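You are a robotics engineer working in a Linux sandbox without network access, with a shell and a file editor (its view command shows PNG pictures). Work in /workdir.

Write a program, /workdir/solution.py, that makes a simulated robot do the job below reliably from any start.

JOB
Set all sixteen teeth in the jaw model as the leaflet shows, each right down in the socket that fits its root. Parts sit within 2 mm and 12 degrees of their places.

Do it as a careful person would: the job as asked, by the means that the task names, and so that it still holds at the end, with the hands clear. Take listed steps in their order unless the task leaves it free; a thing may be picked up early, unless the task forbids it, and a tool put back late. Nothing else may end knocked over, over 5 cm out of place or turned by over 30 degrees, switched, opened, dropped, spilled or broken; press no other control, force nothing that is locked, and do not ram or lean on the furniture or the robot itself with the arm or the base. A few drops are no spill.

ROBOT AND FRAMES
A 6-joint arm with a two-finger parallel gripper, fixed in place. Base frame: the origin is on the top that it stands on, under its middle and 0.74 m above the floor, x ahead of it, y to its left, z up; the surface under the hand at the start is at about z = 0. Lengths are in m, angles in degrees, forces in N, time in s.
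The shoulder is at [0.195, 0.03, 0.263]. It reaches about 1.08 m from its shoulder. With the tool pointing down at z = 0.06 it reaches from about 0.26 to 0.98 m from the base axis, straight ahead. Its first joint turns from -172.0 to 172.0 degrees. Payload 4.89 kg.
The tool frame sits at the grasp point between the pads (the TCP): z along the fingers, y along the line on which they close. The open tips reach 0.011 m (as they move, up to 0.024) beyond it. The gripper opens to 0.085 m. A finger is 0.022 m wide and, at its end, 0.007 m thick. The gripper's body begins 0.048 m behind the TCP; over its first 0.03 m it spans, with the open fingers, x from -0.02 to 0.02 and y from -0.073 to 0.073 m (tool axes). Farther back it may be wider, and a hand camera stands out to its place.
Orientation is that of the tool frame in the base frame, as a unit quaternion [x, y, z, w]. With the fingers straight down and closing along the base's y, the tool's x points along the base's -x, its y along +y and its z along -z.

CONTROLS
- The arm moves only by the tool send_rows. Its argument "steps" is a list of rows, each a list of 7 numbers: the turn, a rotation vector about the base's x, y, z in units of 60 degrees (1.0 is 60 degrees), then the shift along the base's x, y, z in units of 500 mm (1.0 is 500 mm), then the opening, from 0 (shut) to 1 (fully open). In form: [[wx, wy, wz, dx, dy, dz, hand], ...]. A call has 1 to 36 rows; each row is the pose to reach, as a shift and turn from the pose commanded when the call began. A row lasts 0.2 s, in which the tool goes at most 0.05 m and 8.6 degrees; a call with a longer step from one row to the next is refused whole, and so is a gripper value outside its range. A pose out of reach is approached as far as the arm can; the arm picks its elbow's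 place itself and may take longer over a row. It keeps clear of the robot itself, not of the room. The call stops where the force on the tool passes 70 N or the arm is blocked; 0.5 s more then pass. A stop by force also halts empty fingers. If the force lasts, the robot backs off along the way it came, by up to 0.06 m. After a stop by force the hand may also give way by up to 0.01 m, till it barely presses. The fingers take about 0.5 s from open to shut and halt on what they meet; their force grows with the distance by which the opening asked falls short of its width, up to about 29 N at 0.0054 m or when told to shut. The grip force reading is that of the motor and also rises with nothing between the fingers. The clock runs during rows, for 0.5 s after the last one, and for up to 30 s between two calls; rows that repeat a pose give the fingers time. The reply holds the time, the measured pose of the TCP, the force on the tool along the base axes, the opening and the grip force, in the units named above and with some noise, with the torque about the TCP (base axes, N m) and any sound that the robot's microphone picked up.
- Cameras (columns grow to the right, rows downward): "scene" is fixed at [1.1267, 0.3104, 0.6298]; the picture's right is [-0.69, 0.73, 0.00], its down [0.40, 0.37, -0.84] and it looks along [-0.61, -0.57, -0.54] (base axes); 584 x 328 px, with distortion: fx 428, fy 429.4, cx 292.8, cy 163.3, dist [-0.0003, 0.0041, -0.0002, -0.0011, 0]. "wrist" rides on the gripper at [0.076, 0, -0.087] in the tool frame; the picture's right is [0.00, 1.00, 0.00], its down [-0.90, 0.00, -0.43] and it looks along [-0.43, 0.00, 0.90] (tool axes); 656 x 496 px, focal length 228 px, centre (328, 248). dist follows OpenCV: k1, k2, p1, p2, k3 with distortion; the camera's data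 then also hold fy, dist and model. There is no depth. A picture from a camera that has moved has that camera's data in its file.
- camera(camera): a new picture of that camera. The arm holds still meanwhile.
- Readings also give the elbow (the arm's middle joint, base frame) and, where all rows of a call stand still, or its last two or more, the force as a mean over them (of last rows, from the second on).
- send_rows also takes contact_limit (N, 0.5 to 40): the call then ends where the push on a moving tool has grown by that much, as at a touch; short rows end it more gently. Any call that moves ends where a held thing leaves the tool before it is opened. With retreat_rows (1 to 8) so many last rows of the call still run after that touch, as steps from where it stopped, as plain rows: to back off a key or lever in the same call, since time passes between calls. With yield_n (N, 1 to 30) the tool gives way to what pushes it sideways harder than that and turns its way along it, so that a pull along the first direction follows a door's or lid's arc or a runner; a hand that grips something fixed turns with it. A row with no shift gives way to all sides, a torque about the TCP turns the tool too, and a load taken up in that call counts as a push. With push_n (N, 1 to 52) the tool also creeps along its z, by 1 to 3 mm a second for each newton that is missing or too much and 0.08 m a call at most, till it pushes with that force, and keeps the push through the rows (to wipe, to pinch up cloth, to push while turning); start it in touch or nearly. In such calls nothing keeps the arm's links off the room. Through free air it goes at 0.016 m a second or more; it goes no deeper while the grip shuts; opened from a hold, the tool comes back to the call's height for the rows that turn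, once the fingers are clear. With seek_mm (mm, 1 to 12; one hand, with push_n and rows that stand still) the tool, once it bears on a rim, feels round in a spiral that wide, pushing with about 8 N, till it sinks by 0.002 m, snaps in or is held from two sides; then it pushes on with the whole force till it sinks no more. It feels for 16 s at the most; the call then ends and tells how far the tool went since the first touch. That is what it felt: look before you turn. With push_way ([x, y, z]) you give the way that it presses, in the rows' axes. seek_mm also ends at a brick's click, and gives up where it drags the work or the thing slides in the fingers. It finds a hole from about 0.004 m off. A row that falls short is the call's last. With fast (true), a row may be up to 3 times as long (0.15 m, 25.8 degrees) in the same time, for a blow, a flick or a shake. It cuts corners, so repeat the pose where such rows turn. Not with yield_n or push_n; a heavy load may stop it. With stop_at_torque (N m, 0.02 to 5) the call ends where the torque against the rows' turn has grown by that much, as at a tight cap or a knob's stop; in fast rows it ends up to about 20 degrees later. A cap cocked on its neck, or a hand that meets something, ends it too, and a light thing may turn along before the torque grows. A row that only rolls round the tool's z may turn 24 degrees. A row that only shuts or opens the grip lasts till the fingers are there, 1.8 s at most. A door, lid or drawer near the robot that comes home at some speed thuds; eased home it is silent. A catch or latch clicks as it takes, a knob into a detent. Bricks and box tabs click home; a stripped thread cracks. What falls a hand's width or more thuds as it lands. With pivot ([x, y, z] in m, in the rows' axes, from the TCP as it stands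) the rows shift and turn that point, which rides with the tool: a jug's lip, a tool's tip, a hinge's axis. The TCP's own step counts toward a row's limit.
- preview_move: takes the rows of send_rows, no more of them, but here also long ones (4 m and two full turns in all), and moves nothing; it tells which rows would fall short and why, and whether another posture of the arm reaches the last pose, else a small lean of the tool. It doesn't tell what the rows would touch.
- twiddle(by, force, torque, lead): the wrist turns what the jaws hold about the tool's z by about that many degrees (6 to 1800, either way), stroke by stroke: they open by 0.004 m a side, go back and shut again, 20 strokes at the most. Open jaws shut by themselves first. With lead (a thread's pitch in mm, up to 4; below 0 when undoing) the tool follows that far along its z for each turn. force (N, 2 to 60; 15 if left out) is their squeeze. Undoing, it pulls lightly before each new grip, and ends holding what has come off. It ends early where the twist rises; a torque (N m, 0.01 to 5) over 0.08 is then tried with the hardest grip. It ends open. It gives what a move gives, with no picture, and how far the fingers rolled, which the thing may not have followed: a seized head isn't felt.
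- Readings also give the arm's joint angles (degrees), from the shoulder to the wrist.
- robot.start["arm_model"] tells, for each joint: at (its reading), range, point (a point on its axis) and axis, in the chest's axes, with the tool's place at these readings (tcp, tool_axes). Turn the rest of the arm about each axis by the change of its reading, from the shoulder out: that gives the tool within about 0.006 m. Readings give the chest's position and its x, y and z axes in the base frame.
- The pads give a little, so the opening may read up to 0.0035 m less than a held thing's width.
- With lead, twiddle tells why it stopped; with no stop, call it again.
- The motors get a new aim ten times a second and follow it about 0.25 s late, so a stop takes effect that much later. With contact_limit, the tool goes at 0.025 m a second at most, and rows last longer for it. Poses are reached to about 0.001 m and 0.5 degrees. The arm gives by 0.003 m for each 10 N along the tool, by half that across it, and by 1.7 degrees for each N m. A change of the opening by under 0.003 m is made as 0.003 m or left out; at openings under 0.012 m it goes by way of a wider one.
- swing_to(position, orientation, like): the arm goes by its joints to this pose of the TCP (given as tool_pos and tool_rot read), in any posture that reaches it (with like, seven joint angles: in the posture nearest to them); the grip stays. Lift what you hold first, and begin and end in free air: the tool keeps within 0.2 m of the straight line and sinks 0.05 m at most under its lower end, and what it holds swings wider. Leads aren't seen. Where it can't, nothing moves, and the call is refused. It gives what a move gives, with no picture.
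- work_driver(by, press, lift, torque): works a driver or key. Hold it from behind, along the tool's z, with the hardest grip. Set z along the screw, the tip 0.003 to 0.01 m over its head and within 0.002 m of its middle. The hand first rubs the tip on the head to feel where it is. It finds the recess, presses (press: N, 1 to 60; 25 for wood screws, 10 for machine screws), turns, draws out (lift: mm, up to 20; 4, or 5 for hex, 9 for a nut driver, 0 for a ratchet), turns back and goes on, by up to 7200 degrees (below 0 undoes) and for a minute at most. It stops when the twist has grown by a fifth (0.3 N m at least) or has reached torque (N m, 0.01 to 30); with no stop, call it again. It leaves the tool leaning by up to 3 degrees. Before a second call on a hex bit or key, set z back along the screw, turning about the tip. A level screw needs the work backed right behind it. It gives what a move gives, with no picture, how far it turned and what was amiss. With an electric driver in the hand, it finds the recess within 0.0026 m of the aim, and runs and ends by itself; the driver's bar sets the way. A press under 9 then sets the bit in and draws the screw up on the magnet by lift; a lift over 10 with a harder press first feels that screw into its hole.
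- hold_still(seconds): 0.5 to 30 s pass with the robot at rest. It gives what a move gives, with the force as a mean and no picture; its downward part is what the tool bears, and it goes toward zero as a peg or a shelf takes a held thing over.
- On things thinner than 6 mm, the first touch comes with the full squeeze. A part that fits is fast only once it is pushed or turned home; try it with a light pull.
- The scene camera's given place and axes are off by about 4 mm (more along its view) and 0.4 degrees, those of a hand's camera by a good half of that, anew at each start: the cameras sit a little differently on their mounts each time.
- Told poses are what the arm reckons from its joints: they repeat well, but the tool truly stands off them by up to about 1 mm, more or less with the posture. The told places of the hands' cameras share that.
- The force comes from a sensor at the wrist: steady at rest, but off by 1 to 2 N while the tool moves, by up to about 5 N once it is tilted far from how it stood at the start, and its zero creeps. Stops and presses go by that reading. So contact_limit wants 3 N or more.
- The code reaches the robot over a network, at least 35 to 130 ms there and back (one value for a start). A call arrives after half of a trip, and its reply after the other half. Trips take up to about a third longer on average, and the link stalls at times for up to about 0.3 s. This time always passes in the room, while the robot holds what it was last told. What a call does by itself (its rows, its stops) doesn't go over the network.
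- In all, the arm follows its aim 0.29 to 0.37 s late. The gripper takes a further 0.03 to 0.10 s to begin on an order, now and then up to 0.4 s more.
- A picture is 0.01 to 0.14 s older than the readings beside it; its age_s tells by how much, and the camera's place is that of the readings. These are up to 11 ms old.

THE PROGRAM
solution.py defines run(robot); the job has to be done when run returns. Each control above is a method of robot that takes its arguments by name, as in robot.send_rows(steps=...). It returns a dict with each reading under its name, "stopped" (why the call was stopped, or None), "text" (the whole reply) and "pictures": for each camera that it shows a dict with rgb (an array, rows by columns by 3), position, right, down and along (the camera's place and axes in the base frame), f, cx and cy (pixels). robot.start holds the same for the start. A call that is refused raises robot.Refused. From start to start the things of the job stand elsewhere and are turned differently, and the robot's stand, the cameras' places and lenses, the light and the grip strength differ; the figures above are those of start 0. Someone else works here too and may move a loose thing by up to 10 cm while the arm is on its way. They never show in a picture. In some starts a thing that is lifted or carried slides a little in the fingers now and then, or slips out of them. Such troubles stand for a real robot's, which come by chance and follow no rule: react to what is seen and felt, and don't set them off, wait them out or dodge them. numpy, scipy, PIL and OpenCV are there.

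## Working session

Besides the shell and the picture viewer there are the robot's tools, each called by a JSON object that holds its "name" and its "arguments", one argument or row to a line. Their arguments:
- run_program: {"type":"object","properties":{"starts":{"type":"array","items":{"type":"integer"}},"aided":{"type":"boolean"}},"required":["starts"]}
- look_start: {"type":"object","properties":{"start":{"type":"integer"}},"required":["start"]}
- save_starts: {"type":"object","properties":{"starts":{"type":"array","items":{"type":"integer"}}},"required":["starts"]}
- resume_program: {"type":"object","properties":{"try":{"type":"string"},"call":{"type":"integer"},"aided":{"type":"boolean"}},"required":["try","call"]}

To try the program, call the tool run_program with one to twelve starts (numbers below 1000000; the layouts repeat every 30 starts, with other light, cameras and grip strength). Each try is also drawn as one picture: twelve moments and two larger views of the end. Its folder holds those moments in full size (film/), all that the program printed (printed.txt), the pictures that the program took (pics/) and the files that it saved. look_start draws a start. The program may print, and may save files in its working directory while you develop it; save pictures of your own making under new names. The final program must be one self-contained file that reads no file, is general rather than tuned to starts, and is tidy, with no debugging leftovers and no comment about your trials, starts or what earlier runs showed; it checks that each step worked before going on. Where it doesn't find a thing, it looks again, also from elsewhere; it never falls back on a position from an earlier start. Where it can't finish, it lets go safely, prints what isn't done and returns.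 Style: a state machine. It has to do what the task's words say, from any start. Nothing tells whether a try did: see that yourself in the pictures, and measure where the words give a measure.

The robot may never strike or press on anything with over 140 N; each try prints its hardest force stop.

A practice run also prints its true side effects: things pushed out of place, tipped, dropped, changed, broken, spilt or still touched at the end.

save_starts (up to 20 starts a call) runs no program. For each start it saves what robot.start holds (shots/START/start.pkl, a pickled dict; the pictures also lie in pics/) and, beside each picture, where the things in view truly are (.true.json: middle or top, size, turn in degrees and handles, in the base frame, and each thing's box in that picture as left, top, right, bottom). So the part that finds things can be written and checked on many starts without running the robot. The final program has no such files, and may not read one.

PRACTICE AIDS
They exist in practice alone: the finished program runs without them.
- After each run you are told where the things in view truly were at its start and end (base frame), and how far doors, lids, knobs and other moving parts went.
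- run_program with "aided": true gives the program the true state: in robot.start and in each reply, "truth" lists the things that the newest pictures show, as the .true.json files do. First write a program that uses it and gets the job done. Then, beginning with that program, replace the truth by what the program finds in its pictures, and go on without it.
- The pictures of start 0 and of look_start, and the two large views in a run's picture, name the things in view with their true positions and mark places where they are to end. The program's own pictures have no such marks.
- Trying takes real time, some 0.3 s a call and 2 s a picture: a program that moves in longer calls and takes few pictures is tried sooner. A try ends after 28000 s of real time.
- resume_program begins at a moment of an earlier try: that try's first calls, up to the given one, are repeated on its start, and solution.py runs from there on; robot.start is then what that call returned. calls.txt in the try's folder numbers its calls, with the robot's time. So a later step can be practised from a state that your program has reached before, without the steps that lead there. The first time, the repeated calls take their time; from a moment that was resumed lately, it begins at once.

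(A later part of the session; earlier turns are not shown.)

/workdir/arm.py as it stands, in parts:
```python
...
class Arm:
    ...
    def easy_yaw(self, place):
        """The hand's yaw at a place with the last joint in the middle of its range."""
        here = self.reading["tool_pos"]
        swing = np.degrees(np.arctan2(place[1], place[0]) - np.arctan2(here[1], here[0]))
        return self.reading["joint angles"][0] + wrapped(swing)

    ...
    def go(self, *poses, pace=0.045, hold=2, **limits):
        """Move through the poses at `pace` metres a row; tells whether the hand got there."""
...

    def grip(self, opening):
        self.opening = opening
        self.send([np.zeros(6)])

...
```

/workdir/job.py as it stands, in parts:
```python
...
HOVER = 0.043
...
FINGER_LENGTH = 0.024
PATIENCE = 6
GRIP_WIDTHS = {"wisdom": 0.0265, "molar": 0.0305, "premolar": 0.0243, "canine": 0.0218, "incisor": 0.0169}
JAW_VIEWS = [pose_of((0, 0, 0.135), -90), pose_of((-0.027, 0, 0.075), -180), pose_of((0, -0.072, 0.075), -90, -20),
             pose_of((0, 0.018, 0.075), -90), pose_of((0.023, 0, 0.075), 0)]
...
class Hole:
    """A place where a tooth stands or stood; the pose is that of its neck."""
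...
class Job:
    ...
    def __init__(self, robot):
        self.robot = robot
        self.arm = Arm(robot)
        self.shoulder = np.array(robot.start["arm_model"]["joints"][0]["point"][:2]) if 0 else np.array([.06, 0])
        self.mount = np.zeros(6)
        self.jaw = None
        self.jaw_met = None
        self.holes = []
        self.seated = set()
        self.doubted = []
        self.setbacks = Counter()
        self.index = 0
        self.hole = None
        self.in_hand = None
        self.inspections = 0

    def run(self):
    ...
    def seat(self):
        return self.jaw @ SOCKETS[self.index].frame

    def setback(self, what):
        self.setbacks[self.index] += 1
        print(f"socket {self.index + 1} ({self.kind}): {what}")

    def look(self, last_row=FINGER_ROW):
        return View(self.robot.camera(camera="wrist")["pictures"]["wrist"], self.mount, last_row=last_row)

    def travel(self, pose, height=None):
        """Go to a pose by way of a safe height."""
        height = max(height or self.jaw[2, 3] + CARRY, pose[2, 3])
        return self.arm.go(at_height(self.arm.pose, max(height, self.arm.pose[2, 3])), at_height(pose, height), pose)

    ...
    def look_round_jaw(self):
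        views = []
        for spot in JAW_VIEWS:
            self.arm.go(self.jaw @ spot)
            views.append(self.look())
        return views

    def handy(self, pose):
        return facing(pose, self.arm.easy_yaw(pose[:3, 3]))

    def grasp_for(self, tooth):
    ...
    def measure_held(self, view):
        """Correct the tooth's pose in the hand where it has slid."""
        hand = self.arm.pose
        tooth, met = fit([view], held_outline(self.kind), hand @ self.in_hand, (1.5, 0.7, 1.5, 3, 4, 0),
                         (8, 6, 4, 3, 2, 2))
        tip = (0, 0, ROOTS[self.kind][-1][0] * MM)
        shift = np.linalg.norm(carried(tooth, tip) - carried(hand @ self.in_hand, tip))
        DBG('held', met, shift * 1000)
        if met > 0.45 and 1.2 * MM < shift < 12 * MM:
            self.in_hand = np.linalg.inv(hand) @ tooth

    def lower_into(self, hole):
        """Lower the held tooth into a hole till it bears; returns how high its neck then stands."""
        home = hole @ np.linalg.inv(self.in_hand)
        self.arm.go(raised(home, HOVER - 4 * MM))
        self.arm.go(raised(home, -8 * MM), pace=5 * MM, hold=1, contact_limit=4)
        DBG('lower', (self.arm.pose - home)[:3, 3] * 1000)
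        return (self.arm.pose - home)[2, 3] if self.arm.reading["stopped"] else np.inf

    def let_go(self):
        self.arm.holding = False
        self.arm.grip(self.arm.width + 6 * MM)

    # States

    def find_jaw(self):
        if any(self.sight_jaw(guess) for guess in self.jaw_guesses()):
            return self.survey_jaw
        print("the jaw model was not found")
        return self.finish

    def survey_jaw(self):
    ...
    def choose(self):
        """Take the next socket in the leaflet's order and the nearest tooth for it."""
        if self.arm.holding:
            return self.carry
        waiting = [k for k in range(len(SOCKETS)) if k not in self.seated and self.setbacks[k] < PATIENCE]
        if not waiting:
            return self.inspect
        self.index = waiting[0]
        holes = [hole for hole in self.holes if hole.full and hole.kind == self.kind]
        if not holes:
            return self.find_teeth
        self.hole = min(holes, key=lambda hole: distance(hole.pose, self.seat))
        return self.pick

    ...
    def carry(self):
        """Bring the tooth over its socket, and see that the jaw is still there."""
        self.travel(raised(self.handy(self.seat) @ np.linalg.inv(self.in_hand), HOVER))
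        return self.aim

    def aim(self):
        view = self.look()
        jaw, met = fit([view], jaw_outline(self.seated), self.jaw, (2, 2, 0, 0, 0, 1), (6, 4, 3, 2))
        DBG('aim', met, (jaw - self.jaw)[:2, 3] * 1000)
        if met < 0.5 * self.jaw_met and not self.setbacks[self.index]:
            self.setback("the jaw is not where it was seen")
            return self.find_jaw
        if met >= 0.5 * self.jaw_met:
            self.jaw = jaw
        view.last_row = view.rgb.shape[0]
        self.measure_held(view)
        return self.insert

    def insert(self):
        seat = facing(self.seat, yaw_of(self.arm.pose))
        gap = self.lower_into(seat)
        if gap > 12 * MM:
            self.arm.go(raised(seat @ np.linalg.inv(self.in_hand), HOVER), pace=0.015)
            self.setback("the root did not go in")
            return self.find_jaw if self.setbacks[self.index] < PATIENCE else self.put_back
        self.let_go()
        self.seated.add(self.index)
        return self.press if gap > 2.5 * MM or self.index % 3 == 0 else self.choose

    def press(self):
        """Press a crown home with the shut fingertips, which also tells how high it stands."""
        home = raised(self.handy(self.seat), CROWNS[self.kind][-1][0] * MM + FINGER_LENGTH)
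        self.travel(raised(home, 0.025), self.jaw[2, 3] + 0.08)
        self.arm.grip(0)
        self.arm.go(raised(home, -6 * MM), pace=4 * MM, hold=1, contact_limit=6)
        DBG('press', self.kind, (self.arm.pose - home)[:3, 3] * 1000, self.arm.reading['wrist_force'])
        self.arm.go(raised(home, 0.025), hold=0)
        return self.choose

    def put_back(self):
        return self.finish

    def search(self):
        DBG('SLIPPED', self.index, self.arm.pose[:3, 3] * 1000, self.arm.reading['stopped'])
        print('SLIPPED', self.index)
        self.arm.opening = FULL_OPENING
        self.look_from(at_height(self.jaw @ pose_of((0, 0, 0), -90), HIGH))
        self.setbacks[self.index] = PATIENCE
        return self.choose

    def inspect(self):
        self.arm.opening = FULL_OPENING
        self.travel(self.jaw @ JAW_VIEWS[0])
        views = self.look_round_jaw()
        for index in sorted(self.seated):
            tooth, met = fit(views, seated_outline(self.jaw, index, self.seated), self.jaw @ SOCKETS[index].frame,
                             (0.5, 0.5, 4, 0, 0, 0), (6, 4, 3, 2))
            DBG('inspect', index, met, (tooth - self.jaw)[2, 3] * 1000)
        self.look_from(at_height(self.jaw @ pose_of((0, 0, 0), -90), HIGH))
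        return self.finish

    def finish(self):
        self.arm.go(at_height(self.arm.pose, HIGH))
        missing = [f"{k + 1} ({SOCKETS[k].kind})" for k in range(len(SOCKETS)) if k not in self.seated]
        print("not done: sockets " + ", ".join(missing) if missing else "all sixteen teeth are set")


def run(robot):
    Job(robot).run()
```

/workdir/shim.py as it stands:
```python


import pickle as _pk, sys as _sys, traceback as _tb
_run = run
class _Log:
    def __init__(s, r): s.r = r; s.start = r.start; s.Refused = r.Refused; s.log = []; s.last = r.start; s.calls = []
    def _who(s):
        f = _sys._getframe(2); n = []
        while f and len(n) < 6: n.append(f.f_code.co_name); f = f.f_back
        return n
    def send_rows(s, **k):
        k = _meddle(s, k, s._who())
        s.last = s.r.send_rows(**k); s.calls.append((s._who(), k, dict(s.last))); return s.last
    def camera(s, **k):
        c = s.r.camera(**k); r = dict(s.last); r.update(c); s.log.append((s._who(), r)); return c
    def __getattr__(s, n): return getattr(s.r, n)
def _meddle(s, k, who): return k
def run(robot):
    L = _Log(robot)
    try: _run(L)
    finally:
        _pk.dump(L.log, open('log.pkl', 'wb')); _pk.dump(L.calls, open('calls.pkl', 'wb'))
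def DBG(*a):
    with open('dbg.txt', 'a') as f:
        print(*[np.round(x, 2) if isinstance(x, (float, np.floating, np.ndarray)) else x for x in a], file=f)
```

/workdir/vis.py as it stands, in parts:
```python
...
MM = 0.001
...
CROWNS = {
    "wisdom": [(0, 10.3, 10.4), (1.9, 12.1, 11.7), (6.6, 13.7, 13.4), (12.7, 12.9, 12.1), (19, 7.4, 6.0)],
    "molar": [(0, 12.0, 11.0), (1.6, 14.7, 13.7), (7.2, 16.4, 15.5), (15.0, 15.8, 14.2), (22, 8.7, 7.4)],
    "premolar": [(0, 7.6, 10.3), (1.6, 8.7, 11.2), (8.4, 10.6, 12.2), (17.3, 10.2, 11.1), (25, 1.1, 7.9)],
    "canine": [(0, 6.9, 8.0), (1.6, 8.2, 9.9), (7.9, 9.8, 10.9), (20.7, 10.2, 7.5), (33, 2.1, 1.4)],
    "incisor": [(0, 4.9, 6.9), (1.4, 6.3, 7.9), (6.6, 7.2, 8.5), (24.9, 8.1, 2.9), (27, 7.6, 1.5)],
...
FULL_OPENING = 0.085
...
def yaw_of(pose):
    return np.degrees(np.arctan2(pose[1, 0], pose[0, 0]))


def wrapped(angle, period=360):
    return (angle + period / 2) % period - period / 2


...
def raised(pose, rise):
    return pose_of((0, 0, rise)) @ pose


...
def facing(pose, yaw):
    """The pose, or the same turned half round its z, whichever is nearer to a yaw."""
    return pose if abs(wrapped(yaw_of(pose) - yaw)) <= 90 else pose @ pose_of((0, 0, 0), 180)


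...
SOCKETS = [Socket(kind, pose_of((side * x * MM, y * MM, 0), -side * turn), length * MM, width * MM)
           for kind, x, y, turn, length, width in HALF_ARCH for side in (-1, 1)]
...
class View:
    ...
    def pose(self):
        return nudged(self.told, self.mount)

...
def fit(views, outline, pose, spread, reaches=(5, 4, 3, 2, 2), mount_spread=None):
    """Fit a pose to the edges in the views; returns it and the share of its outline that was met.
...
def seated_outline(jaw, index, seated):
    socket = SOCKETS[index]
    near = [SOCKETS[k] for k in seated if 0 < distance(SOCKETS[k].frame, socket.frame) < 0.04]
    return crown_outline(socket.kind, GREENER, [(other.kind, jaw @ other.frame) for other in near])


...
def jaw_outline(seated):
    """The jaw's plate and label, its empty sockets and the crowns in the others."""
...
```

```bash
cd /workdir && python3 - <<'EOF'
s=open('job.py').read()
s=s.replace('''np.array(robot.start["arm_model"]["joints"][0]["point"][:2]) if 0 else np.array([.06, 0])''','''np.array(robot.start["arm_model"]["point"][0][:2])''')
s=s.replace("        self.inspections = 0\n","        self.inspected = False\n        self.rack_yaw = None\n")
s=s.replace('''        return facing(pose, self.arm.easy_yaw(pose[:3, 3]))
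''','''        """Of a pose's two ways round, the one nearer to the hand's yaw that the wrist can take."""
        easy = self.arm.easy_yaw(pose[:3, 3])
        return facing(pose, easy + np.clip(wrapped(yaw_of(self.arm.pose) - easy), -60, 60))
''') if 0 else s
s=s.replace('''        self.travel(raised(self.handy(self.seat) @ np.linalg.inv(self.in_hand), HOVER))
        return self.aim''','''        easy = self.arm.easy_yaw(self.seat[:3, 3])
        least_turn = easy + np.clip(wrapped(yaw_of(self.hole.pose) - easy), -70, 70)
        self.travel(raised(facing(self.seat, least_turn) @ np.linalg.inv(self.in_hand), HOVER))
        return self.aim''')
s=s.replace('''        if self.arm.holding:
            return self.carry
        waiting = [k for k in range(len(SOCKETS)) if k not in self.seated and self.setbacks[k] < PATIENCE]
        if not waiting:
            return self.inspect
''','''        if self.arm.holding:
            return self.carry
        if self.doubted:
            self.index = self.doubted.pop(0)
            return self.press
        waiting = [k for k in range(len(SOCKETS)) if k not in self.seated and self.setbacks[k] < PATIENCE]
        if not waiting:
            return self.finish if self.inspected else self.inspect
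''')
a=s.index('    def insert(self):'); b=s.index('    def search(self):')
s=s[:a]+'''    def insert(self):
        gap = self.lower_into(facing(self.seat, yaw_of(self.arm.pose)))
        if gap > DEEP_ENOUGH:
            self.setback("the root did not go in")
            return self.find_jaw if self.setbacks[self.index] % 2 else self.put_back
        self.seated.add(self.index)
        self.inspected = False
        return self.press if gap > 2 * MM else self.choose

    def press(self):
        """Press a crown home with the shut fingertips, which also tells how high it stands."""
        home = raised(self.handy(self.seat), CROWNS[self.kind][-1][0] * MM + FINGER_LENGTH)
        self.travel(raised(home, 0.028), self.jaw[2, 3] + 0.08)
        self.arm.grip(0)
        height = self.arm.touch_down(raised(home, -6 * MM), 8) - home[2, 3]
        DBG('press', self.kind, 0, 0, height * 1000, 0, 0, 0)
        self.arm.go(raised(home, 0.028), hold=0)
        if abs(height) < 1.8 * MM:
            return self.choose
        self.seated.discard(self.index)
        if not 0 < height < 0.02:
            self.setback("the tooth is gone")
            return self.search
        self.setback("the tooth stands proud")
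        self.hole = Hole(self.kind, raised(self.seat, height))
        return self.pick if self.setbacks[self.index] < PATIENCE else self.choose

    def put_back(self):
        """Stand the held tooth in a rack again, from where it can be gripped anew."""
        for hole in self.holes:
            if hole.kind == self.kind and not hole.full:
                self.travel(raised(self.handy(hole.pose) @ np.linalg.inv(self.in_hand), HOVER))
                self.measure_held(self.look())
                hole.full = self.lower_into(self.handy(hole.pose)) <= DEEP_ENOUGH
                if hole.full:
                    return self.choose
        return self.finish

'''+s[b:]
a=s.index('    def lower_into(self, hole):'); b=s.index('    # States')
s=s[:a]+'''    def lower_into(self, hole):
        """Lower the held tooth into a hole; returns how high its neck stood when it bore.

        It is let go if it is deep enough to stay, and lifted out again if not.
        """
        arm = self.arm
        home = hole @ np.linalg.inv(self.in_hand)
        arm.go(raised(home, HOVER - 4 * MM))
        gap = arm.touch_down(raised(home, -8 * MM), 4) - home[2, 3]
        DBG('lower', 0, 0, gap * 1000)
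        if gap <= DEEP_ENOUGH:
            arm.let_go()
        else:
            arm.go(raised(home, HOVER), pace=0.015)
        return gap

'''+s[b:]
s=s.replace('''        hand = self.arm.pose
        tooth, met = fit([view], held''','''        hand = self.arm.pose
        view.last_row = view.rgb.shape[0]
        tooth, met = fit([view], held''').replace('''        view.last_row = view.rgb.shape[0]
        self.measure_held(view)''','''        self.measure_held(view)''')
s=s.replace("PATIENCE = 6","DEEP_ENOUGH = 0.012\nPATIENCE = 6")
a=s.index('    def inspect(self):'); b=s.index('    def finish(self):')
s=s[:a]+'''    def inspect(self):
        """Look at every tooth in the jaw; those that aren't seen to sit right down are to be felt."""
        self.arm.opening = FULL_OPENING
        self.travel(self.jaw @ JAW_VIEWS[0])
        views = self.look_round_jaw()
        jaw, met = fit(views, jaw_outline(self.seated), self.jaw, (2, 2, 0, 0, 0, 1), (6, 4, 3, 2))
        DBG('final', met)
        if met < 0.5 * self.jaw_met and self.setbacks[self.index] < PATIENCE:
            self.setback("the jaw is not where it was seen")
            return self.find_jaw
        self.jaw, self.inspected = jaw, True
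        for index in sorted(self.seated):
            tooth, met = fit(views, seated_outline(jaw, index, self.seated), jaw @ SOCKETS[index].frame,
                             (0.5, 0.5, 4, 0, 0, 0), (6, 4, 3, 2))
            DBG('inspect', index, met, (tooth - jaw)[2, 3] * 1000)
            if met < 0.55 or (tooth - jaw)[2, 3] > 1.5 * MM:
                self.doubted.append(index)
        return self.choose

'''+s[b:]
s=s.replace('''        self.setbacks[self.index] = PATIENCE
        return self.choose''','''        return self.finish''')
open('job.py','w').write(s)
s=open('arm.py').read()
s=s.replace('''    def grip(self, opening):''','''    def touch_down(self, pose, force):
        """Feel down toward a pose; returns the hand's height at the touch, infinite if there was none."""
        self.go(pose, pace=5 * MM, hold=1, contact_limit=force)
        return self.pose[2, 3] if self.reading["stopped"] else np.inf

    def let_go(self):
        self.holding = False
        self.grip(self.width + 6 * MM)

    def grip(self, opening):''')
open('arm.py','w').write(s)
EOF
cat vis.py arm.py job.py shim.py > solution.py; python3 -c "import solution"
```

```text
(no output)
```

{"name": "run_program", "arguments": {
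  "starts": [21,22,23,24,25,26,27,28,29,2006,2008,2019]
}}

```text
start 21: the program ran to its end; ended at 366 s after 199 calls; force stops 0; side effects: none; picture: runs/017_start21/film.png
truly, at the start (base frame, m): molar tooth middle [0.9, -0.201, 0.041], turned 180.0 degrees; incisor tooth middle [0.824, -0.201, 0.044], turned -180.0 degrees; premolar tooth middle [0.9, -0.267, 0.042], turned -180.0 degrees; wisdom tooth middle [0.824, -0.267, 0.043], turned -180.0 degrees; canine tooth middle [0.9, -0.333, 0.045], turned -180.0 degrees; molar tooth middle [0.824, -0.333, 0.041], turned -180.0 degrees; incisor tooth middle [0.9, -0.399, 0.044], turned -180.0 degrees; premolar tooth middle [0.824, -0.399, 0.042], turned -180.0 degrees; premolar tooth middle [0.41, -0.201, 0.042], turned 180.0 degrees; molar tooth middle [0.334, -0.201, 0.041], turned -180.0 degrees; wisdom tooth middle [0.41, -0.267, 0.043], turned 180.0 degrees; incisor tooth middle [0.334, -0.267, 0.044], turned -180.0 degrees; incisor tooth middle [0.41, -0.333, 0.044], turned 180.0 degrees; canine tooth middle [0.334, -0.333, 0.045], turned -180.0 degrees; molar tooth middle [0.41, -0.399, 0.041], turned -180.0 degrees; premolar tooth middle [0.334, -0.399, 0.042], turned 180.0 degrees
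truly, at the end (base frame, m): molar tooth middle [0.691, -0.3, 0.061], turned 103.0 degrees; incisor tooth middle [0.644, -0.221, 0.064], turned 150.0 degrees; premolar tooth middle [0.672, -0.253, 0.062], turned 120.0 degrees; wisdom tooth middle [0.703, -0.366, 0.063], turned 97.0 degrees; canine tooth middle [0.659, -0.234, 0.065], turned 133.0 degrees; molar tooth middle [0.698, -0.334, 0.061], turned 100.0 degrees; incisor tooth middle [0.626, -0.215, 0.064], turned 168.0 degrees; premolar tooth middle [0.682, -0.273, 0.062], turned 110.0 degrees; premolar tooth middle [0.552, -0.273, 0.062], turned -113.0 degrees; molar tooth middle [0.544, -0.3, 0.061], turned -106.0 degrees; wisdom tooth middle [0.531, -0.366, 0.063], turned -100.0 degrees; incisor tooth middle [0.608, -0.215, 0.064], turned -170.0 degrees; incisor tooth middle [0.591, -0.221, 0.064], turned -151.0 degrees; canine tooth middle [0.575, -0.234, 0.065], turned -134.0 degrees; molar tooth middle [0.536, -0.334, 0.061], turned -102.0 degrees; premolar tooth middle [0.562, -0.252, 0.062], turned -121.0 degrees
all sixteen teeth are set

start 22: the program ran to its end; ended at 374 s after 204 calls; force stops 0; side effects: none; picture: runs/017_start22/film.png
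truly, at the start (base frame, m): molar tooth middle [0.9, -0.201, 0.041], turned 180.0 degrees; incisor tooth middle [0.824, -0.201, 0.044], turned -180.0 degrees; premolar tooth middle [0.9, -0.267, 0.042], turned -180.0 degrees; wisdom tooth middle [0.824, -0.267, 0.043], turned -180.0 degrees; canine tooth middle [0.9, -0.333, 0.045], turned -180.0 degrees; molar tooth middle [0.824, -0.333, 0.041], turned -180.0 degrees; incisor tooth middle [0.9, -0.399, 0.044], turned -180.0 degrees; premolar tooth middle [0.824, -0.399, 0.042], turned -180.0 degrees; premolar tooth middle [0.41, -0.201, 0.042], turned 180.0 degrees; molar tooth middle [0.334, -0.201, 0.041], turned -180.0 degrees; wisdom tooth middle [0.41, -0.267, 0.043], turned 180.0 degrees; incisor tooth middle [0.334, -0.267, 0.044], turned -180.0 degrees; incisor tooth middle [0.41, -0.333, 0.044], turned 180.0 degrees; canine tooth middle [0.334, -0.333, 0.045], turned -180.0 degrees; molar tooth middle [0.41, -0.399, 0.041], turned -180.0 degrees; premolar tooth middle [0.334, -0.399, 0.042], turned 180.0 degrees
truly, at the end (base frame, m): molar tooth middle [0.69, -0.3, 0.061], turned 103.0 degrees; incisor tooth middle [0.643, -0.221, 0.064], turned 150.0 degrees; premolar tooth middle [0.672, -0.252, 0.062], turned 122.0 degrees; wisdom tooth middle [0.703, -0.366, 0.063], turned 97.0 degrees; canine tooth middle [0.659, -0.233, 0.065], turned 134.0 degrees; molar tooth middle [0.698, -0.334, 0.061], turned 99.0 degrees; incisor tooth middle [0.625, -0.215, 0.064], turned 168.0 degrees; premolar tooth middle [0.682, -0.273, 0.062], turned 111.0 degrees; premolar tooth middle [0.552, -0.272, 0.062], turned -112.0 degrees; molar tooth middle [0.543, -0.3, 0.061], turned -106.0 degrees; wisdom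 tooth middle [0.531, -0.366, 0.063], turned -97.0 degrees; incisor tooth middle [0.607, -0.215, 0.064], turned -170.0 degrees; incisor tooth middle [0.59, -0.221, 0.064], turned -150.0 degrees; canine tooth middle [0.574, -0.234, 0.065], turned -133.0 degrees; molar tooth middle [0.536, -0.334, 0.061], turned -101.0 degrees; premolar tooth middle [0.562, -0.252, 0.062], turned -121.0 degrees
all sixteen teeth are set

start 23: the program ran to its end; ended at 430 s after 229 calls; force stops 0; side effects: none; picture: runs/017_start23/film.png
truly, at the start (base frame, m): molar tooth middle [0.9, -0.201, 0.041], turned 180.0 degrees; incisor tooth middle [0.824, -0.201, 0.044], turned -180.0 degrees; premolar tooth middle [0.9, -0.267, 0.042], turned -180.0 degrees; wisdom tooth middle [0.824, -0.267, 0.043], turned -180.0 degrees; canine tooth middle [0.9, -0.333, 0.045], turned -180.0 degrees; molar tooth middle [0.824, -0.333, 0.041], turned -180.0 degrees; incisor tooth middle [0.9, -0.399, 0.044], turned -180.0 degrees; premolar tooth middle [0.824, -0.399, 0.042], turned -180.0 degrees; premolar tooth middle [0.41, -0.201, 0.042], turned 180.0 degrees; molar tooth middle [0.334, -0.201, 0.041], turned -180.0 degrees; wisdom tooth middle [0.41, -0.267, 0.043], turned 180.0 degrees; incisor tooth middle [0.334, -0.267, 0.044], turned -180.0 degrees; incisor tooth middle [0.41, -0.333, 0.044], turned 180.0 degrees; canine tooth middle [0.334, -0.333, 0.045], turned -180.0 degrees; molar tooth middle [0.41, -0.399, 0.041], turned -180.0 degrees; premolar tooth middle [0.334, -0.399, 0.042], turned 180.0 degrees
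truly, at the end (base frame, m): molar tooth middle [0.691, -0.301, 0.061], turned 103.0 degrees; incisor tooth middle [0.644, -0.222, 0.064], turned 150.0 degrees; premolar tooth middle [0.673, -0.253, 0.062], turned 118.0 degrees; wisdom tooth middle [0.704, -0.366, 0.063], turned 99.0 degrees; canine tooth middle [0.66, -0.235, 0.065], turned 132.0 degrees; molar tooth middle [0.698, -0.334, 0.061], turned 101.0 degrees; incisor tooth middle [0.627, -0.216, 0.064], turned 168.0 degrees; premolar tooth middle [0.682, -0.273, 0.062], turned 110.0 degrees; premolar tooth middle [0.553, -0.273, 0.062], turned -112.0 degrees; molar tooth middle [0.544, -0.301, 0.061], turned -106.0 degrees; wisdom tooth middle [0.531, -0.367, 0.063], turned -99.0 degrees; incisor tooth middle [0.608, -0.216, 0.064], turned -170.0 degrees; incisor tooth middle [0.591, -0.222, 0.064], turned -151.0 degrees; canine tooth middle [0.575, -0.235, 0.065], turned -135.0 degrees; molar tooth middle [0.537, -0.335, 0.061], turned -102.0 degrees; premolar tooth middle [0.562, -0.253, 0.062], turned -121.0 degrees
socket 4 (molar): the root did not go in
all sixteen teeth are set

start 24: the program ran to its end; ended at 366 s after 200 calls; force stops 0; side effects: none; picture: runs/017_start24/film.png
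truly, at the start (base frame, m): molar tooth middle [0.9, -0.201, 0.041], turned 180.0 degrees; incisor tooth middle [0.824, -0.201, 0.044], turned -180.0 degrees; premolar tooth middle [0.9, -0.267, 0.042], turned -180.0 degrees; wisdom tooth middle [0.824, -0.267, 0.043], turned -180.0 degrees; canine tooth middle [0.9, -0.333, 0.045], turned -180.0 degrees; molar tooth middle [0.824, -0.333, 0.041], turned -180.0 degrees; incisor tooth middle [0.9, -0.399, 0.044], turned -180.0 degrees; premolar tooth middle [0.824, -0.399, 0.042], turned -180.0 degrees; premolar tooth middle [0.41, -0.201, 0.042], turned 180.0 degrees; molar tooth middle [0.334, -0.201, 0.041], turned -180.0 degrees; wisdom tooth middle [0.41, -0.267, 0.043], turned 180.0 degrees; incisor tooth middle [0.334, -0.267, 0.044], turned -180.0 degrees; incisor tooth middle [0.41, -0.333, 0.044], turned 180.0 degrees; canine tooth middle [0.334, -0.333, 0.045], turned -180.0 degrees; molar tooth middle [0.41, -0.399, 0.041], turned -180.0 degrees; premolar tooth middle [0.334, -0.399, 0.042], turned 180.0 degrees
truly, at the end (base frame, m): molar tooth middle [0.691, -0.301, 0.061], turned 103.0 degrees; incisor tooth middle [0.643, -0.221, 0.064], turned 149.0 degrees; premolar tooth middle [0.673, -0.252, 0.062], turned 119.0 degrees; wisdom tooth middle [0.704, -0.366, 0.063], turned 97.0 degrees; canine tooth middle [0.659, -0.234, 0.065], turned 133.0 degrees; molar tooth middle [0.698, -0.335, 0.061], turned 100.0 degrees; incisor tooth middle [0.626, -0.215, 0.064], turned 168.0 degrees; premolar tooth middle [0.682, -0.273, 0.062], turned 110.0 degrees; premolar tooth middle [0.552, -0.273, 0.062], turned -112.0 degrees; molar tooth middle [0.544, -0.301, 0.061], turned -105.0 degrees; wisdom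 tooth middle [0.531, -0.366, 0.063], turned -99.0 degrees; incisor tooth middle [0.608, -0.215, 0.064], turned -170.0 degrees; incisor tooth middle [0.591, -0.222, 0.064], turned -150.0 degrees; canine tooth middle [0.575, -0.234, 0.065], turned -135.0 degrees; molar tooth middle [0.536, -0.335, 0.061], turned -101.0 degrees; premolar tooth middle [0.562, -0.253, 0.062], turned -120.0 degrees
all sixteen teeth are set

start 25: the program ran to its end; ended at 351 s after 195 calls; force stops 0; side effects: none; picture: runs/017_start25/film.png
truly, at the start (base frame, m): molar tooth middle [0.9, -0.201, 0.041], turned 180.0 degrees; incisor tooth middle [0.824, -0.201, 0.044], turned -180.0 degrees; premolar tooth middle [0.9, -0.267, 0.042], turned -180.0 degrees; wisdom tooth middle [0.824, -0.267, 0.043], turned -180.0 degrees; canine tooth middle [0.9, -0.333, 0.045], turned -180.0 degrees; molar tooth middle [0.824, -0.333, 0.041], turned -180.0 degrees; incisor tooth middle [0.9, -0.399, 0.044], turned -180.0 degrees; premolar tooth middle [0.824, -0.399, 0.042], turned -180.0 degrees; premolar tooth middle [0.41, -0.201, 0.042], turned 180.0 degrees; molar tooth middle [0.334, -0.201, 0.041], turned -180.0 degrees; wisdom tooth middle [0.41, -0.267, 0.043], turned 180.0 degrees; incisor tooth middle [0.334, -0.267, 0.044], turned -180.0 degrees; incisor tooth middle [0.41, -0.333, 0.044], turned 180.0 degrees; canine tooth middle [0.334, -0.333, 0.045], turned -180.0 degrees; molar tooth middle [0.41, -0.399, 0.041], turned -180.0 degrees; premolar tooth middle [0.334, -0.399, 0.042], turned 180.0 degrees
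truly, at the end (base frame, m): molar tooth middle [0.69, -0.301, 0.061], turned 104.0 degrees; incisor tooth middle [0.644, -0.222, 0.064], turned 149.0 degrees; premolar tooth middle [0.672, -0.252, 0.062], turned 119.0 degrees; wisdom tooth middle [0.703, -0.366, 0.063], turned 97.0 degrees; canine tooth middle [0.659, -0.235, 0.065], turned 133.0 degrees; molar tooth middle [0.698, -0.334, 0.061], turned 100.0 degrees; incisor tooth middle [0.626, -0.215, 0.064], turned 168.0 degrees; premolar tooth middle [0.682, -0.274, 0.062], turned 111.0 degrees; premolar tooth middle [0.552, -0.273, 0.062], turned -112.0 degrees; molar tooth middle [0.543, -0.3, 0.061], turned -105.0 degrees; wisdom tooth middle [0.531, -0.365, 0.063], turned -99.0 degrees; incisor tooth middle [0.608, -0.215, 0.064], turned -170.0 degrees; incisor tooth middle [0.591, -0.221, 0.064], turned -150.0 degrees; canine tooth middle [0.575, -0.234, 0.065], turned -134.0 degrees; molar tooth middle [0.536, -0.334, 0.061], turned -101.0 degrees; premolar tooth middle [0.562, -0.253, 0.062], turned -120.0 degrees
all sixteen teeth are set

start 26: the program ran to its end; ended at 377 s after 203 calls; force stops 0; side effects: none; picture: runs/017_start26/film.png
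truly, at the start (base frame, m): molar tooth middle [0.9, -0.201, 0.041], turned -180.0 degrees; incisor tooth middle [0.824, -0.201, 0.044], turned -180.0 degrees; premolar tooth middle [0.9, -0.267, 0.042], turned -180.0 degrees; wisdom tooth middle [0.824, -0.267, 0.043], turned -180.0 degrees; canine tooth middle [0.9, -0.333, 0.045], turned -180.0 degrees; molar tooth middle [0.824, -0.333, 0.041], turned -180.0 degrees; incisor tooth middle [0.9, -0.399, 0.044], turned -180.0 degrees; premolar tooth middle [0.824, -0.399, 0.042], turned -180.0 degrees; premolar tooth middle [0.41, -0.201, 0.042], turned -180.0 degrees; molar tooth middle [0.334, -0.201, 0.041], turned -180.0 degrees; wisdom tooth middle [0.41, -0.267, 0.043], turned -180.0 degrees; incisor tooth middle [0.334, -0.267, 0.044], turned -180.0 degrees; incisor tooth middle [0.41, -0.333, 0.044], turned -180.0 degrees; canine tooth middle [0.334, -0.333, 0.045], turned -180.0 degrees; molar tooth middle [0.41, -0.399, 0.041], turned -180.0 degrees; premolar tooth middle [0.334, -0.399, 0.042], turned -180.0 degrees
truly, at the end (base frame, m): molar tooth middle [0.69, -0.301, 0.061], turned 105.0 degrees; incisor tooth middle [0.643, -0.221, 0.064], turned 150.0 degrees; premolar tooth middle [0.672, -0.252, 0.062], turned 121.0 degrees; wisdom tooth middle [0.703, -0.366, 0.063], turned 97.0 degrees; canine tooth middle [0.659, -0.234, 0.065], turned 134.0 degrees; molar tooth middle [0.698, -0.334, 0.061], turned 100.0 degrees; incisor tooth middle [0.626, -0.215, 0.064], turned 169.0 degrees; premolar tooth middle [0.682, -0.273, 0.062], turned 110.0 degrees; premolar tooth middle [0.552, -0.273, 0.062], turned -112.0 degrees; molar tooth middle [0.543, -0.301, 0.061], turned -105.0 degrees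; wisdom tooth middle [0.531, -0.365, 0.063], turned -99.0 degrees; incisor tooth middle [0.608, -0.215, 0.064], turned -170.0 degrees; incisor tooth middle [0.591, -0.222, 0.064], turned -151.0 degrees; canine tooth middle [0.575, -0.235, 0.065], turned -134.0 degrees; molar tooth middle [0.537, -0.335, 0.061], turned -101.0 degrees; premolar tooth middle [0.562, -0.253, 0.062], turned -121.0 degrees
all sixteen teeth are set

start 27: the program ran to its end; ended at 368 s after 203 calls; force stops 0; side effects: none; picture: runs/017_start27/film.png
truly, at the start (base frame, m): molar tooth middle [0.9, -0.201, 0.041], turned 180.0 degrees; incisor tooth middle [0.824, -0.201, 0.044], turned -180.0 degrees; premolar tooth middle [0.9, -0.267, 0.042], turned -180.0 degrees; wisdom tooth middle [0.824, -0.267, 0.043], turned -180.0 degrees; canine tooth middle [0.9, -0.333, 0.045], turned -180.0 degrees; molar tooth middle [0.824, -0.333, 0.041], turned -180.0 degrees; incisor tooth middle [0.9, -0.399, 0.044], turned -180.0 degrees; premolar tooth middle [0.824, -0.399, 0.042], turned -180.0 degrees; premolar tooth middle [0.41, -0.201, 0.042], turned 180.0 degrees; molar tooth middle [0.334, -0.201, 0.041], turned -180.0 degrees; wisdom tooth middle [0.41, -0.267, 0.043], turned 180.0 degrees; incisor tooth middle [0.334, -0.267, 0.044], turned -180.0 degrees; incisor tooth middle [0.41, -0.333, 0.044], turned 180.0 degrees; canine tooth middle [0.334, -0.333, 0.045], turned -180.0 degrees; molar tooth middle [0.41, -0.399, 0.041], turned -180.0 degrees; premolar tooth middle [0.334, -0.399, 0.042], turned 180.0 degrees
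truly, at the end (base frame, m): molar tooth middle [0.69, -0.3, 0.061], turned 104.0 degrees; incisor tooth middle [0.643, -0.222, 0.064], turned 149.0 degrees; premolar tooth middle [0.672, -0.252, 0.062], turned 118.0 degrees; wisdom tooth middle [0.703, -0.366, 0.063], turned 97.0 degrees; canine tooth middle [0.659, -0.234, 0.065], turned 133.0 degrees; molar tooth middle [0.698, -0.334, 0.061], turned 100.0 degrees; incisor tooth middle [0.627, -0.215, 0.064], turned 168.0 degrees; premolar tooth middle [0.682, -0.273, 0.062], turned 110.0 degrees; premolar tooth middle [0.552, -0.273, 0.062], turned -112.0 degrees; molar tooth middle [0.544, -0.3, 0.061], turned -105.0 degrees; wisdom tooth middle [0.531, -0.365, 0.063], turned -99.0 degrees; incisor tooth middle [0.608, -0.215, 0.064], turned -170.0 degrees; incisor tooth middle [0.59, -0.221, 0.064], turned -150.0 degrees; canine tooth middle [0.575, -0.234, 0.065], turned -134.0 degrees; molar tooth middle [0.536, -0.334, 0.061], turned -102.0 degrees; premolar tooth middle [0.562, -0.252, 0.062], turned -121.0 degrees
all sixteen teeth are set

start 28: the program ran to its end; ended at 350 s after 203 calls; force stops 0; side effects: none; picture: runs/017_start28/film.png
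truly, at the start (base frame, m): molar tooth middle [0.9, -0.201, 0.041], turned 180.0 degrees; incisor tooth middle [0.824, -0.201, 0.044], turned -180.0 degrees; premolar tooth middle [0.9, -0.267, 0.042], turned -180.0 degrees; wisdom tooth middle [0.824, -0.267, 0.043], turned -180.0 degrees; canine tooth middle [0.9, -0.333, 0.045], turned -180.0 degrees; molar tooth middle [0.824, -0.333, 0.041], turned -180.0 degrees; incisor tooth middle [0.9, -0.399, 0.044], turned -180.0 degrees; premolar tooth middle [0.824, -0.399, 0.042], turned -180.0 degrees; premolar tooth middle [0.41, -0.201, 0.042], turned 180.0 degrees; molar tooth middle [0.334, -0.201, 0.041], turned -180.0 degrees; wisdom tooth middle [0.41, -0.267, 0.043], turned 180.0 degrees; incisor tooth middle [0.334, -0.267, 0.044], turned -180.0 degrees; incisor tooth middle [0.41, -0.333, 0.044], turned 180.0 degrees; canine tooth middle [0.334, -0.333, 0.045], turned -180.0 degrees; molar tooth middle [0.41, -0.399, 0.041], turned -180.0 degrees; premolar tooth middle [0.334, -0.399, 0.042], turned 180.0 degrees
truly, at the end (base frame, m): molar tooth middle [0.691, -0.301, 0.061], turned 104.0 degrees; incisor tooth middle [0.644, -0.221, 0.064], turned 150.0 degrees; premolar tooth middle [0.673, -0.252, 0.062], turned 120.0 degrees; wisdom tooth middle [0.703, -0.365, 0.063], turned 97.0 degrees; canine tooth middle [0.659, -0.234, 0.065], turned 133.0 degrees; molar tooth middle [0.698, -0.334, 0.061], turned 100.0 degrees; incisor tooth middle [0.626, -0.214, 0.064], turned 168.0 degrees; premolar tooth middle [0.682, -0.273, 0.062], turned 111.0 degrees; premolar tooth middle [0.552, -0.273, 0.062], turned -113.0 degrees; molar tooth middle [0.544, -0.3, 0.061], turned -106.0 degrees; wisdom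 tooth middle [0.531, -0.366, 0.063], turned -99.0 degrees; incisor tooth middle [0.608, -0.214, 0.064], turned -170.0 degrees; incisor tooth middle [0.59, -0.221, 0.064], turned -150.0 degrees; canine tooth middle [0.574, -0.234, 0.065], turned -133.0 degrees; molar tooth middle [0.536, -0.334, 0.061], turned -102.0 degrees; premolar tooth middle [0.561, -0.253, 0.062], turned -121.0 degrees
all sixteen teeth are set

start 29: the program ran to its end; ended at 359 s after 200 calls; force stops 0; side effects: none; picture: runs/017_start29/film.png
truly, at the start (base frame, m): molar tooth middle [0.9, -0.201, 0.041], turned 180.0 degrees; incisor tooth middle [0.824, -0.201, 0.044], turned -180.0 degrees; premolar tooth middle [0.9, -0.267, 0.042], turned -180.0 degrees; wisdom tooth middle [0.824, -0.267, 0.043], turned -180.0 degrees; canine tooth middle [0.9, -0.333, 0.045], turned -180.0 degrees; molar tooth middle [0.824, -0.333, 0.041], turned -180.0 degrees; incisor tooth middle [0.9, -0.399, 0.044], turned -180.0 degrees; premolar tooth middle [0.824, -0.399, 0.042], turned -180.0 degrees; premolar tooth middle [0.41, -0.201, 0.042], turned 180.0 degrees; molar tooth middle [0.334, -0.201, 0.041], turned -180.0 degrees; wisdom tooth middle [0.41, -0.267, 0.043], turned 180.0 degrees; incisor tooth middle [0.334, -0.267, 0.044], turned -180.0 degrees; incisor tooth middle [0.41, -0.333, 0.044], turned 180.0 degrees; canine tooth middle [0.334, -0.333, 0.045], turned -180.0 degrees; molar tooth middle [0.41, -0.399, 0.041], turned -180.0 degrees; premolar tooth middle [0.334, -0.399, 0.042], turned 180.0 degrees
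truly, at the end (base frame, m): molar tooth middle [0.69, -0.3, 0.061], turned 103.0 degrees; incisor tooth middle [0.643, -0.221, 0.064], turned 149.0 degrees; premolar tooth middle [0.672, -0.253, 0.062], turned 119.0 degrees; wisdom tooth middle [0.703, -0.366, 0.063], turned 97.0 degrees; canine tooth middle [0.659, -0.234, 0.065], turned 133.0 degrees; molar tooth middle [0.698, -0.334, 0.061], turned 99.0 degrees; incisor tooth middle [0.626, -0.215, 0.064], turned 168.0 degrees; premolar tooth middle [0.682, -0.273, 0.062], turned 110.0 degrees; premolar tooth middle [0.552, -0.273, 0.062], turned -112.0 degrees; molar tooth middle [0.543, -0.301, 0.061], turned -105.0 degrees; wisdom tooth middle [0.531, -0.366, 0.063], turned -99.0 degrees; incisor tooth middle [0.608, -0.215, 0.064], turned -170.0 degrees; incisor tooth middle [0.59, -0.221, 0.064], turned -150.0 degrees; canine tooth middle [0.574, -0.234, 0.065], turned -133.0 degrees; molar tooth middle [0.536, -0.334, 0.061], turned -101.0 degrees; premolar tooth middle [0.561, -0.253, 0.062], turned -120.0 degrees
all sixteen teeth are set

start 2006: the program ran to its end; ended at 355 s after 199 calls; force stops 0; side effects: none; picture: runs/017_start2006/film.png
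truly, at the start (base frame, m): molar tooth middle [0.9, -0.201, 0.041], turned 180.0 degrees; incisor tooth middle [0.824, -0.201, 0.044], turned -180.0 degrees; premolar tooth middle [0.9, -0.267, 0.042], turned -180.0 degrees; wisdom tooth middle [0.824, -0.267, 0.043], turned -180.0 degrees; canine tooth middle [0.9, -0.333, 0.045], turned -180.0 degrees; molar tooth middle [0.824, -0.333, 0.041], turned -180.0 degrees; incisor tooth middle [0.9, -0.399, 0.044], turned -180.0 degrees; premolar tooth middle [0.824, -0.399, 0.042], turned -180.0 degrees; premolar tooth middle [0.41, -0.201, 0.042], turned 180.0 degrees; molar tooth middle [0.334, -0.201, 0.041], turned -180.0 degrees; wisdom tooth middle [0.41, -0.267, 0.043], turned 180.0 degrees; incisor tooth middle [0.334, -0.267, 0.044], turned -180.0 degrees; incisor tooth middle [0.41, -0.333, 0.044], turned 180.0 degrees; canine tooth middle [0.334, -0.333, 0.045], turned -180.0 degrees; molar tooth middle [0.41, -0.399, 0.041], turned -180.0 degrees; premolar tooth middle [0.334, -0.399, 0.042], turned 180.0 degrees
truly, at the end (base frame, m): molar tooth middle [0.691, -0.3, 0.061], turned 103.0 degrees; incisor tooth middle [0.644, -0.221, 0.064], turned 150.0 degrees; premolar tooth middle [0.672, -0.252, 0.062], turned 120.0 degrees; wisdom tooth middle [0.703, -0.366, 0.063], turned 97.0 degrees; canine tooth middle [0.659, -0.234, 0.065], turned 133.0 degrees; molar tooth middle [0.698, -0.334, 0.061], turned 100.0 degrees; incisor tooth middle [0.626, -0.215, 0.064], turned 168.0 degrees; premolar tooth middle [0.682, -0.273, 0.062], turned 111.0 degrees; premolar tooth middle [0.553, -0.273, 0.062], turned -112.0 degrees; molar tooth middle [0.544, -0.301, 0.061], turned -105.0 degrees; wisdom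 tooth middle [0.531, -0.365, 0.063], turned -98.0 degrees; incisor tooth middle [0.608, -0.215, 0.064], turned -170.0 degrees; incisor tooth middle [0.59, -0.221, 0.064], turned -150.0 degrees; canine tooth middle [0.575, -0.234, 0.065], turned -135.0 degrees; molar tooth middle [0.536, -0.334, 0.061], turned -102.0 degrees; premolar tooth middle [0.562, -0.253, 0.062], turned -121.0 degrees
all sixteen teeth are set

start 2008: the program ran to its end; ended at 366 s after 195 calls; force stops 0; side effects: none; picture: runs/017_start2008/film.png
truly, at the start (base frame, m): molar tooth middle [0.9, -0.201, 0.041], turned 180.0 degrees; incisor tooth middle [0.824, -0.201, 0.044], turned -180.0 degrees; premolar tooth middle [0.9, -0.267, 0.042], turned -180.0 degrees; wisdom tooth middle [0.824, -0.267, 0.043], turned -180.0 degrees; canine tooth middle [0.9, -0.333, 0.045], turned -180.0 degrees; molar tooth middle [0.824, -0.333, 0.041], turned -180.0 degrees; incisor tooth middle [0.9, -0.399, 0.044], turned -180.0 degrees; premolar tooth middle [0.824, -0.399, 0.042], turned -180.0 degrees; premolar tooth middle [0.41, -0.201, 0.042], turned 180.0 degrees; molar tooth middle [0.334, -0.201, 0.041], turned -180.0 degrees; wisdom tooth middle [0.41, -0.267, 0.043], turned 180.0 degrees; incisor tooth middle [0.334, -0.267, 0.044], turned -180.0 degrees; incisor tooth middle [0.41, -0.333, 0.044], turned 180.0 degrees; canine tooth middle [0.334, -0.333, 0.045], turned -180.0 degrees; molar tooth middle [0.41, -0.399, 0.041], turned -180.0 degrees; premolar tooth middle [0.334, -0.399, 0.042], turned 180.0 degrees
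truly, at the end (base frame, m): molar tooth middle [0.69, -0.301, 0.061], turned 104.0 degrees; incisor tooth middle [0.644, -0.221, 0.064], turned 150.0 degrees; premolar tooth middle [0.672, -0.252, 0.062], turned 118.0 degrees; wisdom tooth middle [0.703, -0.366, 0.063], turned 97.0 degrees; canine tooth middle [0.659, -0.234, 0.065], turned 133.0 degrees; molar tooth middle [0.698, -0.335, 0.061], turned 100.0 degrees; incisor tooth middle [0.627, -0.215, 0.064], turned 169.0 degrees; premolar tooth middle [0.682, -0.273, 0.062], turned 110.0 degrees; premolar tooth middle [0.553, -0.273, 0.062], turned -112.0 degrees; molar tooth middle [0.544, -0.3, 0.061], turned -105.0 degrees; wisdom tooth middle [0.531, -0.365, 0.063], turned -99.0 degrees; incisor tooth middle [0.608, -0.215, 0.064], turned -170.0 degrees; incisor tooth middle [0.591, -0.222, 0.064], turned -150.0 degrees; canine tooth middle [0.575, -0.234, 0.065], turned -134.0 degrees; molar tooth middle [0.536, -0.334, 0.061], turned -102.0 degrees; premolar tooth middle [0.562, -0.252, 0.062], turned -121.0 degrees
all sixteen teeth are set

start 2019: the program ran to its end; ended at 360 s after 195 calls; force stops 0; side effects: none; picture: runs/017_start2019/film.png
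truly, at the start (base frame, m): molar tooth middle [0.9, -0.201, 0.041], turned 180.0 degrees; incisor tooth middle [0.824, -0.201, 0.044], turned -180.0 degrees; premolar tooth middle [0.9, -0.267, 0.042], turned -180.0 degrees; wisdom tooth middle [0.824, -0.267, 0.043], turned -180.0 degrees; canine tooth middle [0.9, -0.333, 0.045], turned -180.0 degrees; molar tooth middle [0.824, -0.333, 0.041], turned -180.0 degrees; incisor tooth middle [0.9, -0.399, 0.044], turned -180.0 degrees; premolar tooth middle [0.824, -0.399, 0.042], turned -180.0 degrees; premolar tooth middle [0.41, -0.201, 0.042], turned 180.0 degrees; molar tooth middle [0.334, -0.201, 0.041], turned -180.0 degrees; wisdom tooth middle [0.41, -0.267, 0.043], turned 180.0 degrees; incisor tooth middle [0.334, -0.267, 0.044], turned -180.0 degrees; incisor tooth middle [0.41, -0.333, 0.044], turned 180.0 degrees; canine tooth middle [0.334, -0.333, 0.045], turned -180.0 degrees; molar tooth middle [0.41, -0.399, 0.041], turned -180.0 degrees; premolar tooth middle [0.334, -0.399, 0.042], turned 180.0 degrees
truly, at the end (base frame, m): molar tooth middle [0.691, -0.301, 0.061], turned 104.0 degrees; incisor tooth middle [0.644, -0.222, 0.064], turned 149.0 degrees; premolar tooth middle [0.672, -0.252, 0.062], turned 119.0 degrees; wisdom tooth middle [0.703, -0.366, 0.063], turned 97.0 degrees; canine tooth middle [0.659, -0.234, 0.065], turned 133.0 degrees; molar tooth middle [0.698, -0.335, 0.061], turned 100.0 degrees; incisor tooth middle [0.626, -0.215, 0.064], turned 169.0 degrees; premolar tooth middle [0.682, -0.273, 0.062], turned 111.0 degrees; premolar tooth middle [0.552, -0.274, 0.062], turned -112.0 degrees; molar tooth middle [0.544, -0.301, 0.061], turned -105.0 degrees; wisdom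 tooth middle [0.531, -0.365, 0.063], turned -99.0 degrees; incisor tooth middle [0.608, -0.215, 0.064], turned -170.0 degrees; incisor tooth middle [0.59, -0.221, 0.064], turned -150.0 degrees; canine tooth middle [0.575, -0.234, 0.065], turned -137.0 degrees; molar tooth middle [0.536, -0.334, 0.061], turned -101.0 degrees; premolar tooth middle [0.562, -0.253, 0.062], turned -121.0 degrees
all sixteen teeth are set
```

```bash
cd /workdir && cp solution.py v2_working.py
python3 - <<'EOF'
import glob,re,numpy as np
for d in sorted(glob.glob('runs/017_start*')):
    L=[l.split(None,1) for l in open(d+'/dbg.txt')]
    g=lambda n:np.array([[float(x) for x in re.findall(r'-?\d+\.?\d*(?:e-?\d+)?',l[1])] for l in L if l[0]==n])
    print(d[14:],'aim',g('aim')[:,0].min(),'held',g('held')[:,0].min(),[(i,v) for i,v in enumerate(g('held')[:,1].tolist()) if v>2.5],'low',[(i,v) for i,v in enumerate(g('lower')[:,2].tolist()) if abs(v)>2],'insp',g('inspect')[:,1].min(),g('inspect')[:,2].max())
EOF
sed -n 19,48p runs/017_start23/dbg.txt | tr '\n' ';'
```

```text
2006 aim 0.49 held 0.53 [] low [(9, 4.44)] insp 0.83 0.59
2008 aim 0.53 held 0.6 [] low [] insp 0.69 1.36
2019 aim 0.6 held 0.66 [] low [] insp 0.67 1.03
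21 aim 0.6 held 0.71 [] low [(9, 8.02)] insp 0.78 0.86
22 aim 0.59 held 0.67 [(11, 3.01)] low [(0, 4.91), (9, 8.63)] insp 0.85 0.51
23 aim 0.53 held 0.72 [] low [(1, 9.36), (3, 13.6), (4, 5.2), (7, 3.36)] insp 0.81 0.3
24 aim 0.62 held 0.58 [] low [(6, 2.23)] insp 0.85 1.02
25 aim 0.6 held 0.66 [] low [] insp 0.81 0.55
26 aim 0.57 held 0.71 [(3, 3.6)] low [(5, 10.03), (9, 2.18)] insp 0.86 0.37
27 aim 0.63 held 0.64 [] low [(1, 8.88), (12, 8.18)] insp 0.82 0.77
28 aim 0.72 held 0.78 [] low [(7, 4.27), (9, 3.16)] insp 0.87 0.3
29 aim 0.6 held 0.64 [] low [(0, 6.56)] insp 0.85 0.72
tooth 0.99 molar [ 334.37 -201.35   45.11] 1.76;pick 0 1.0 [-0.23  0.39];grip 26.4;aim 0.53 [-0.32  0.8 ];held 0.87 0.77;lower 0 0 -0.34;pick 1 1.0 [-0.02  0.23];grip 26.4;aim 0.86 [ 0.63 -1.04];held 0.87 0.85;lower 0 0 9.36;press wisdom 0 0 0.06 0 0 0;pick 2 1.0 [-0.26  0.17];grip 30.4;aim 0.64 [-0.18  0.22];held 0.85 1.02;lower 0 0 0.36;pick 3 1.0 [-0.21  0.17];grip 30.4;aim 0.88 [ 0.17 -0.09];held 0.86 2.25;lower 0 0 13.6;sight 0.97;jaw 0.94 [ 617.81 -298.46   64.64] 0.16;aim 0.88 [ 0.09 -0.37];held 0.83 0.35;lower 0 0 5.2;press molar 0 0 0.26 0 0 0;pick 4 1.0 [-0.07  0.05];grip 30.4;
```

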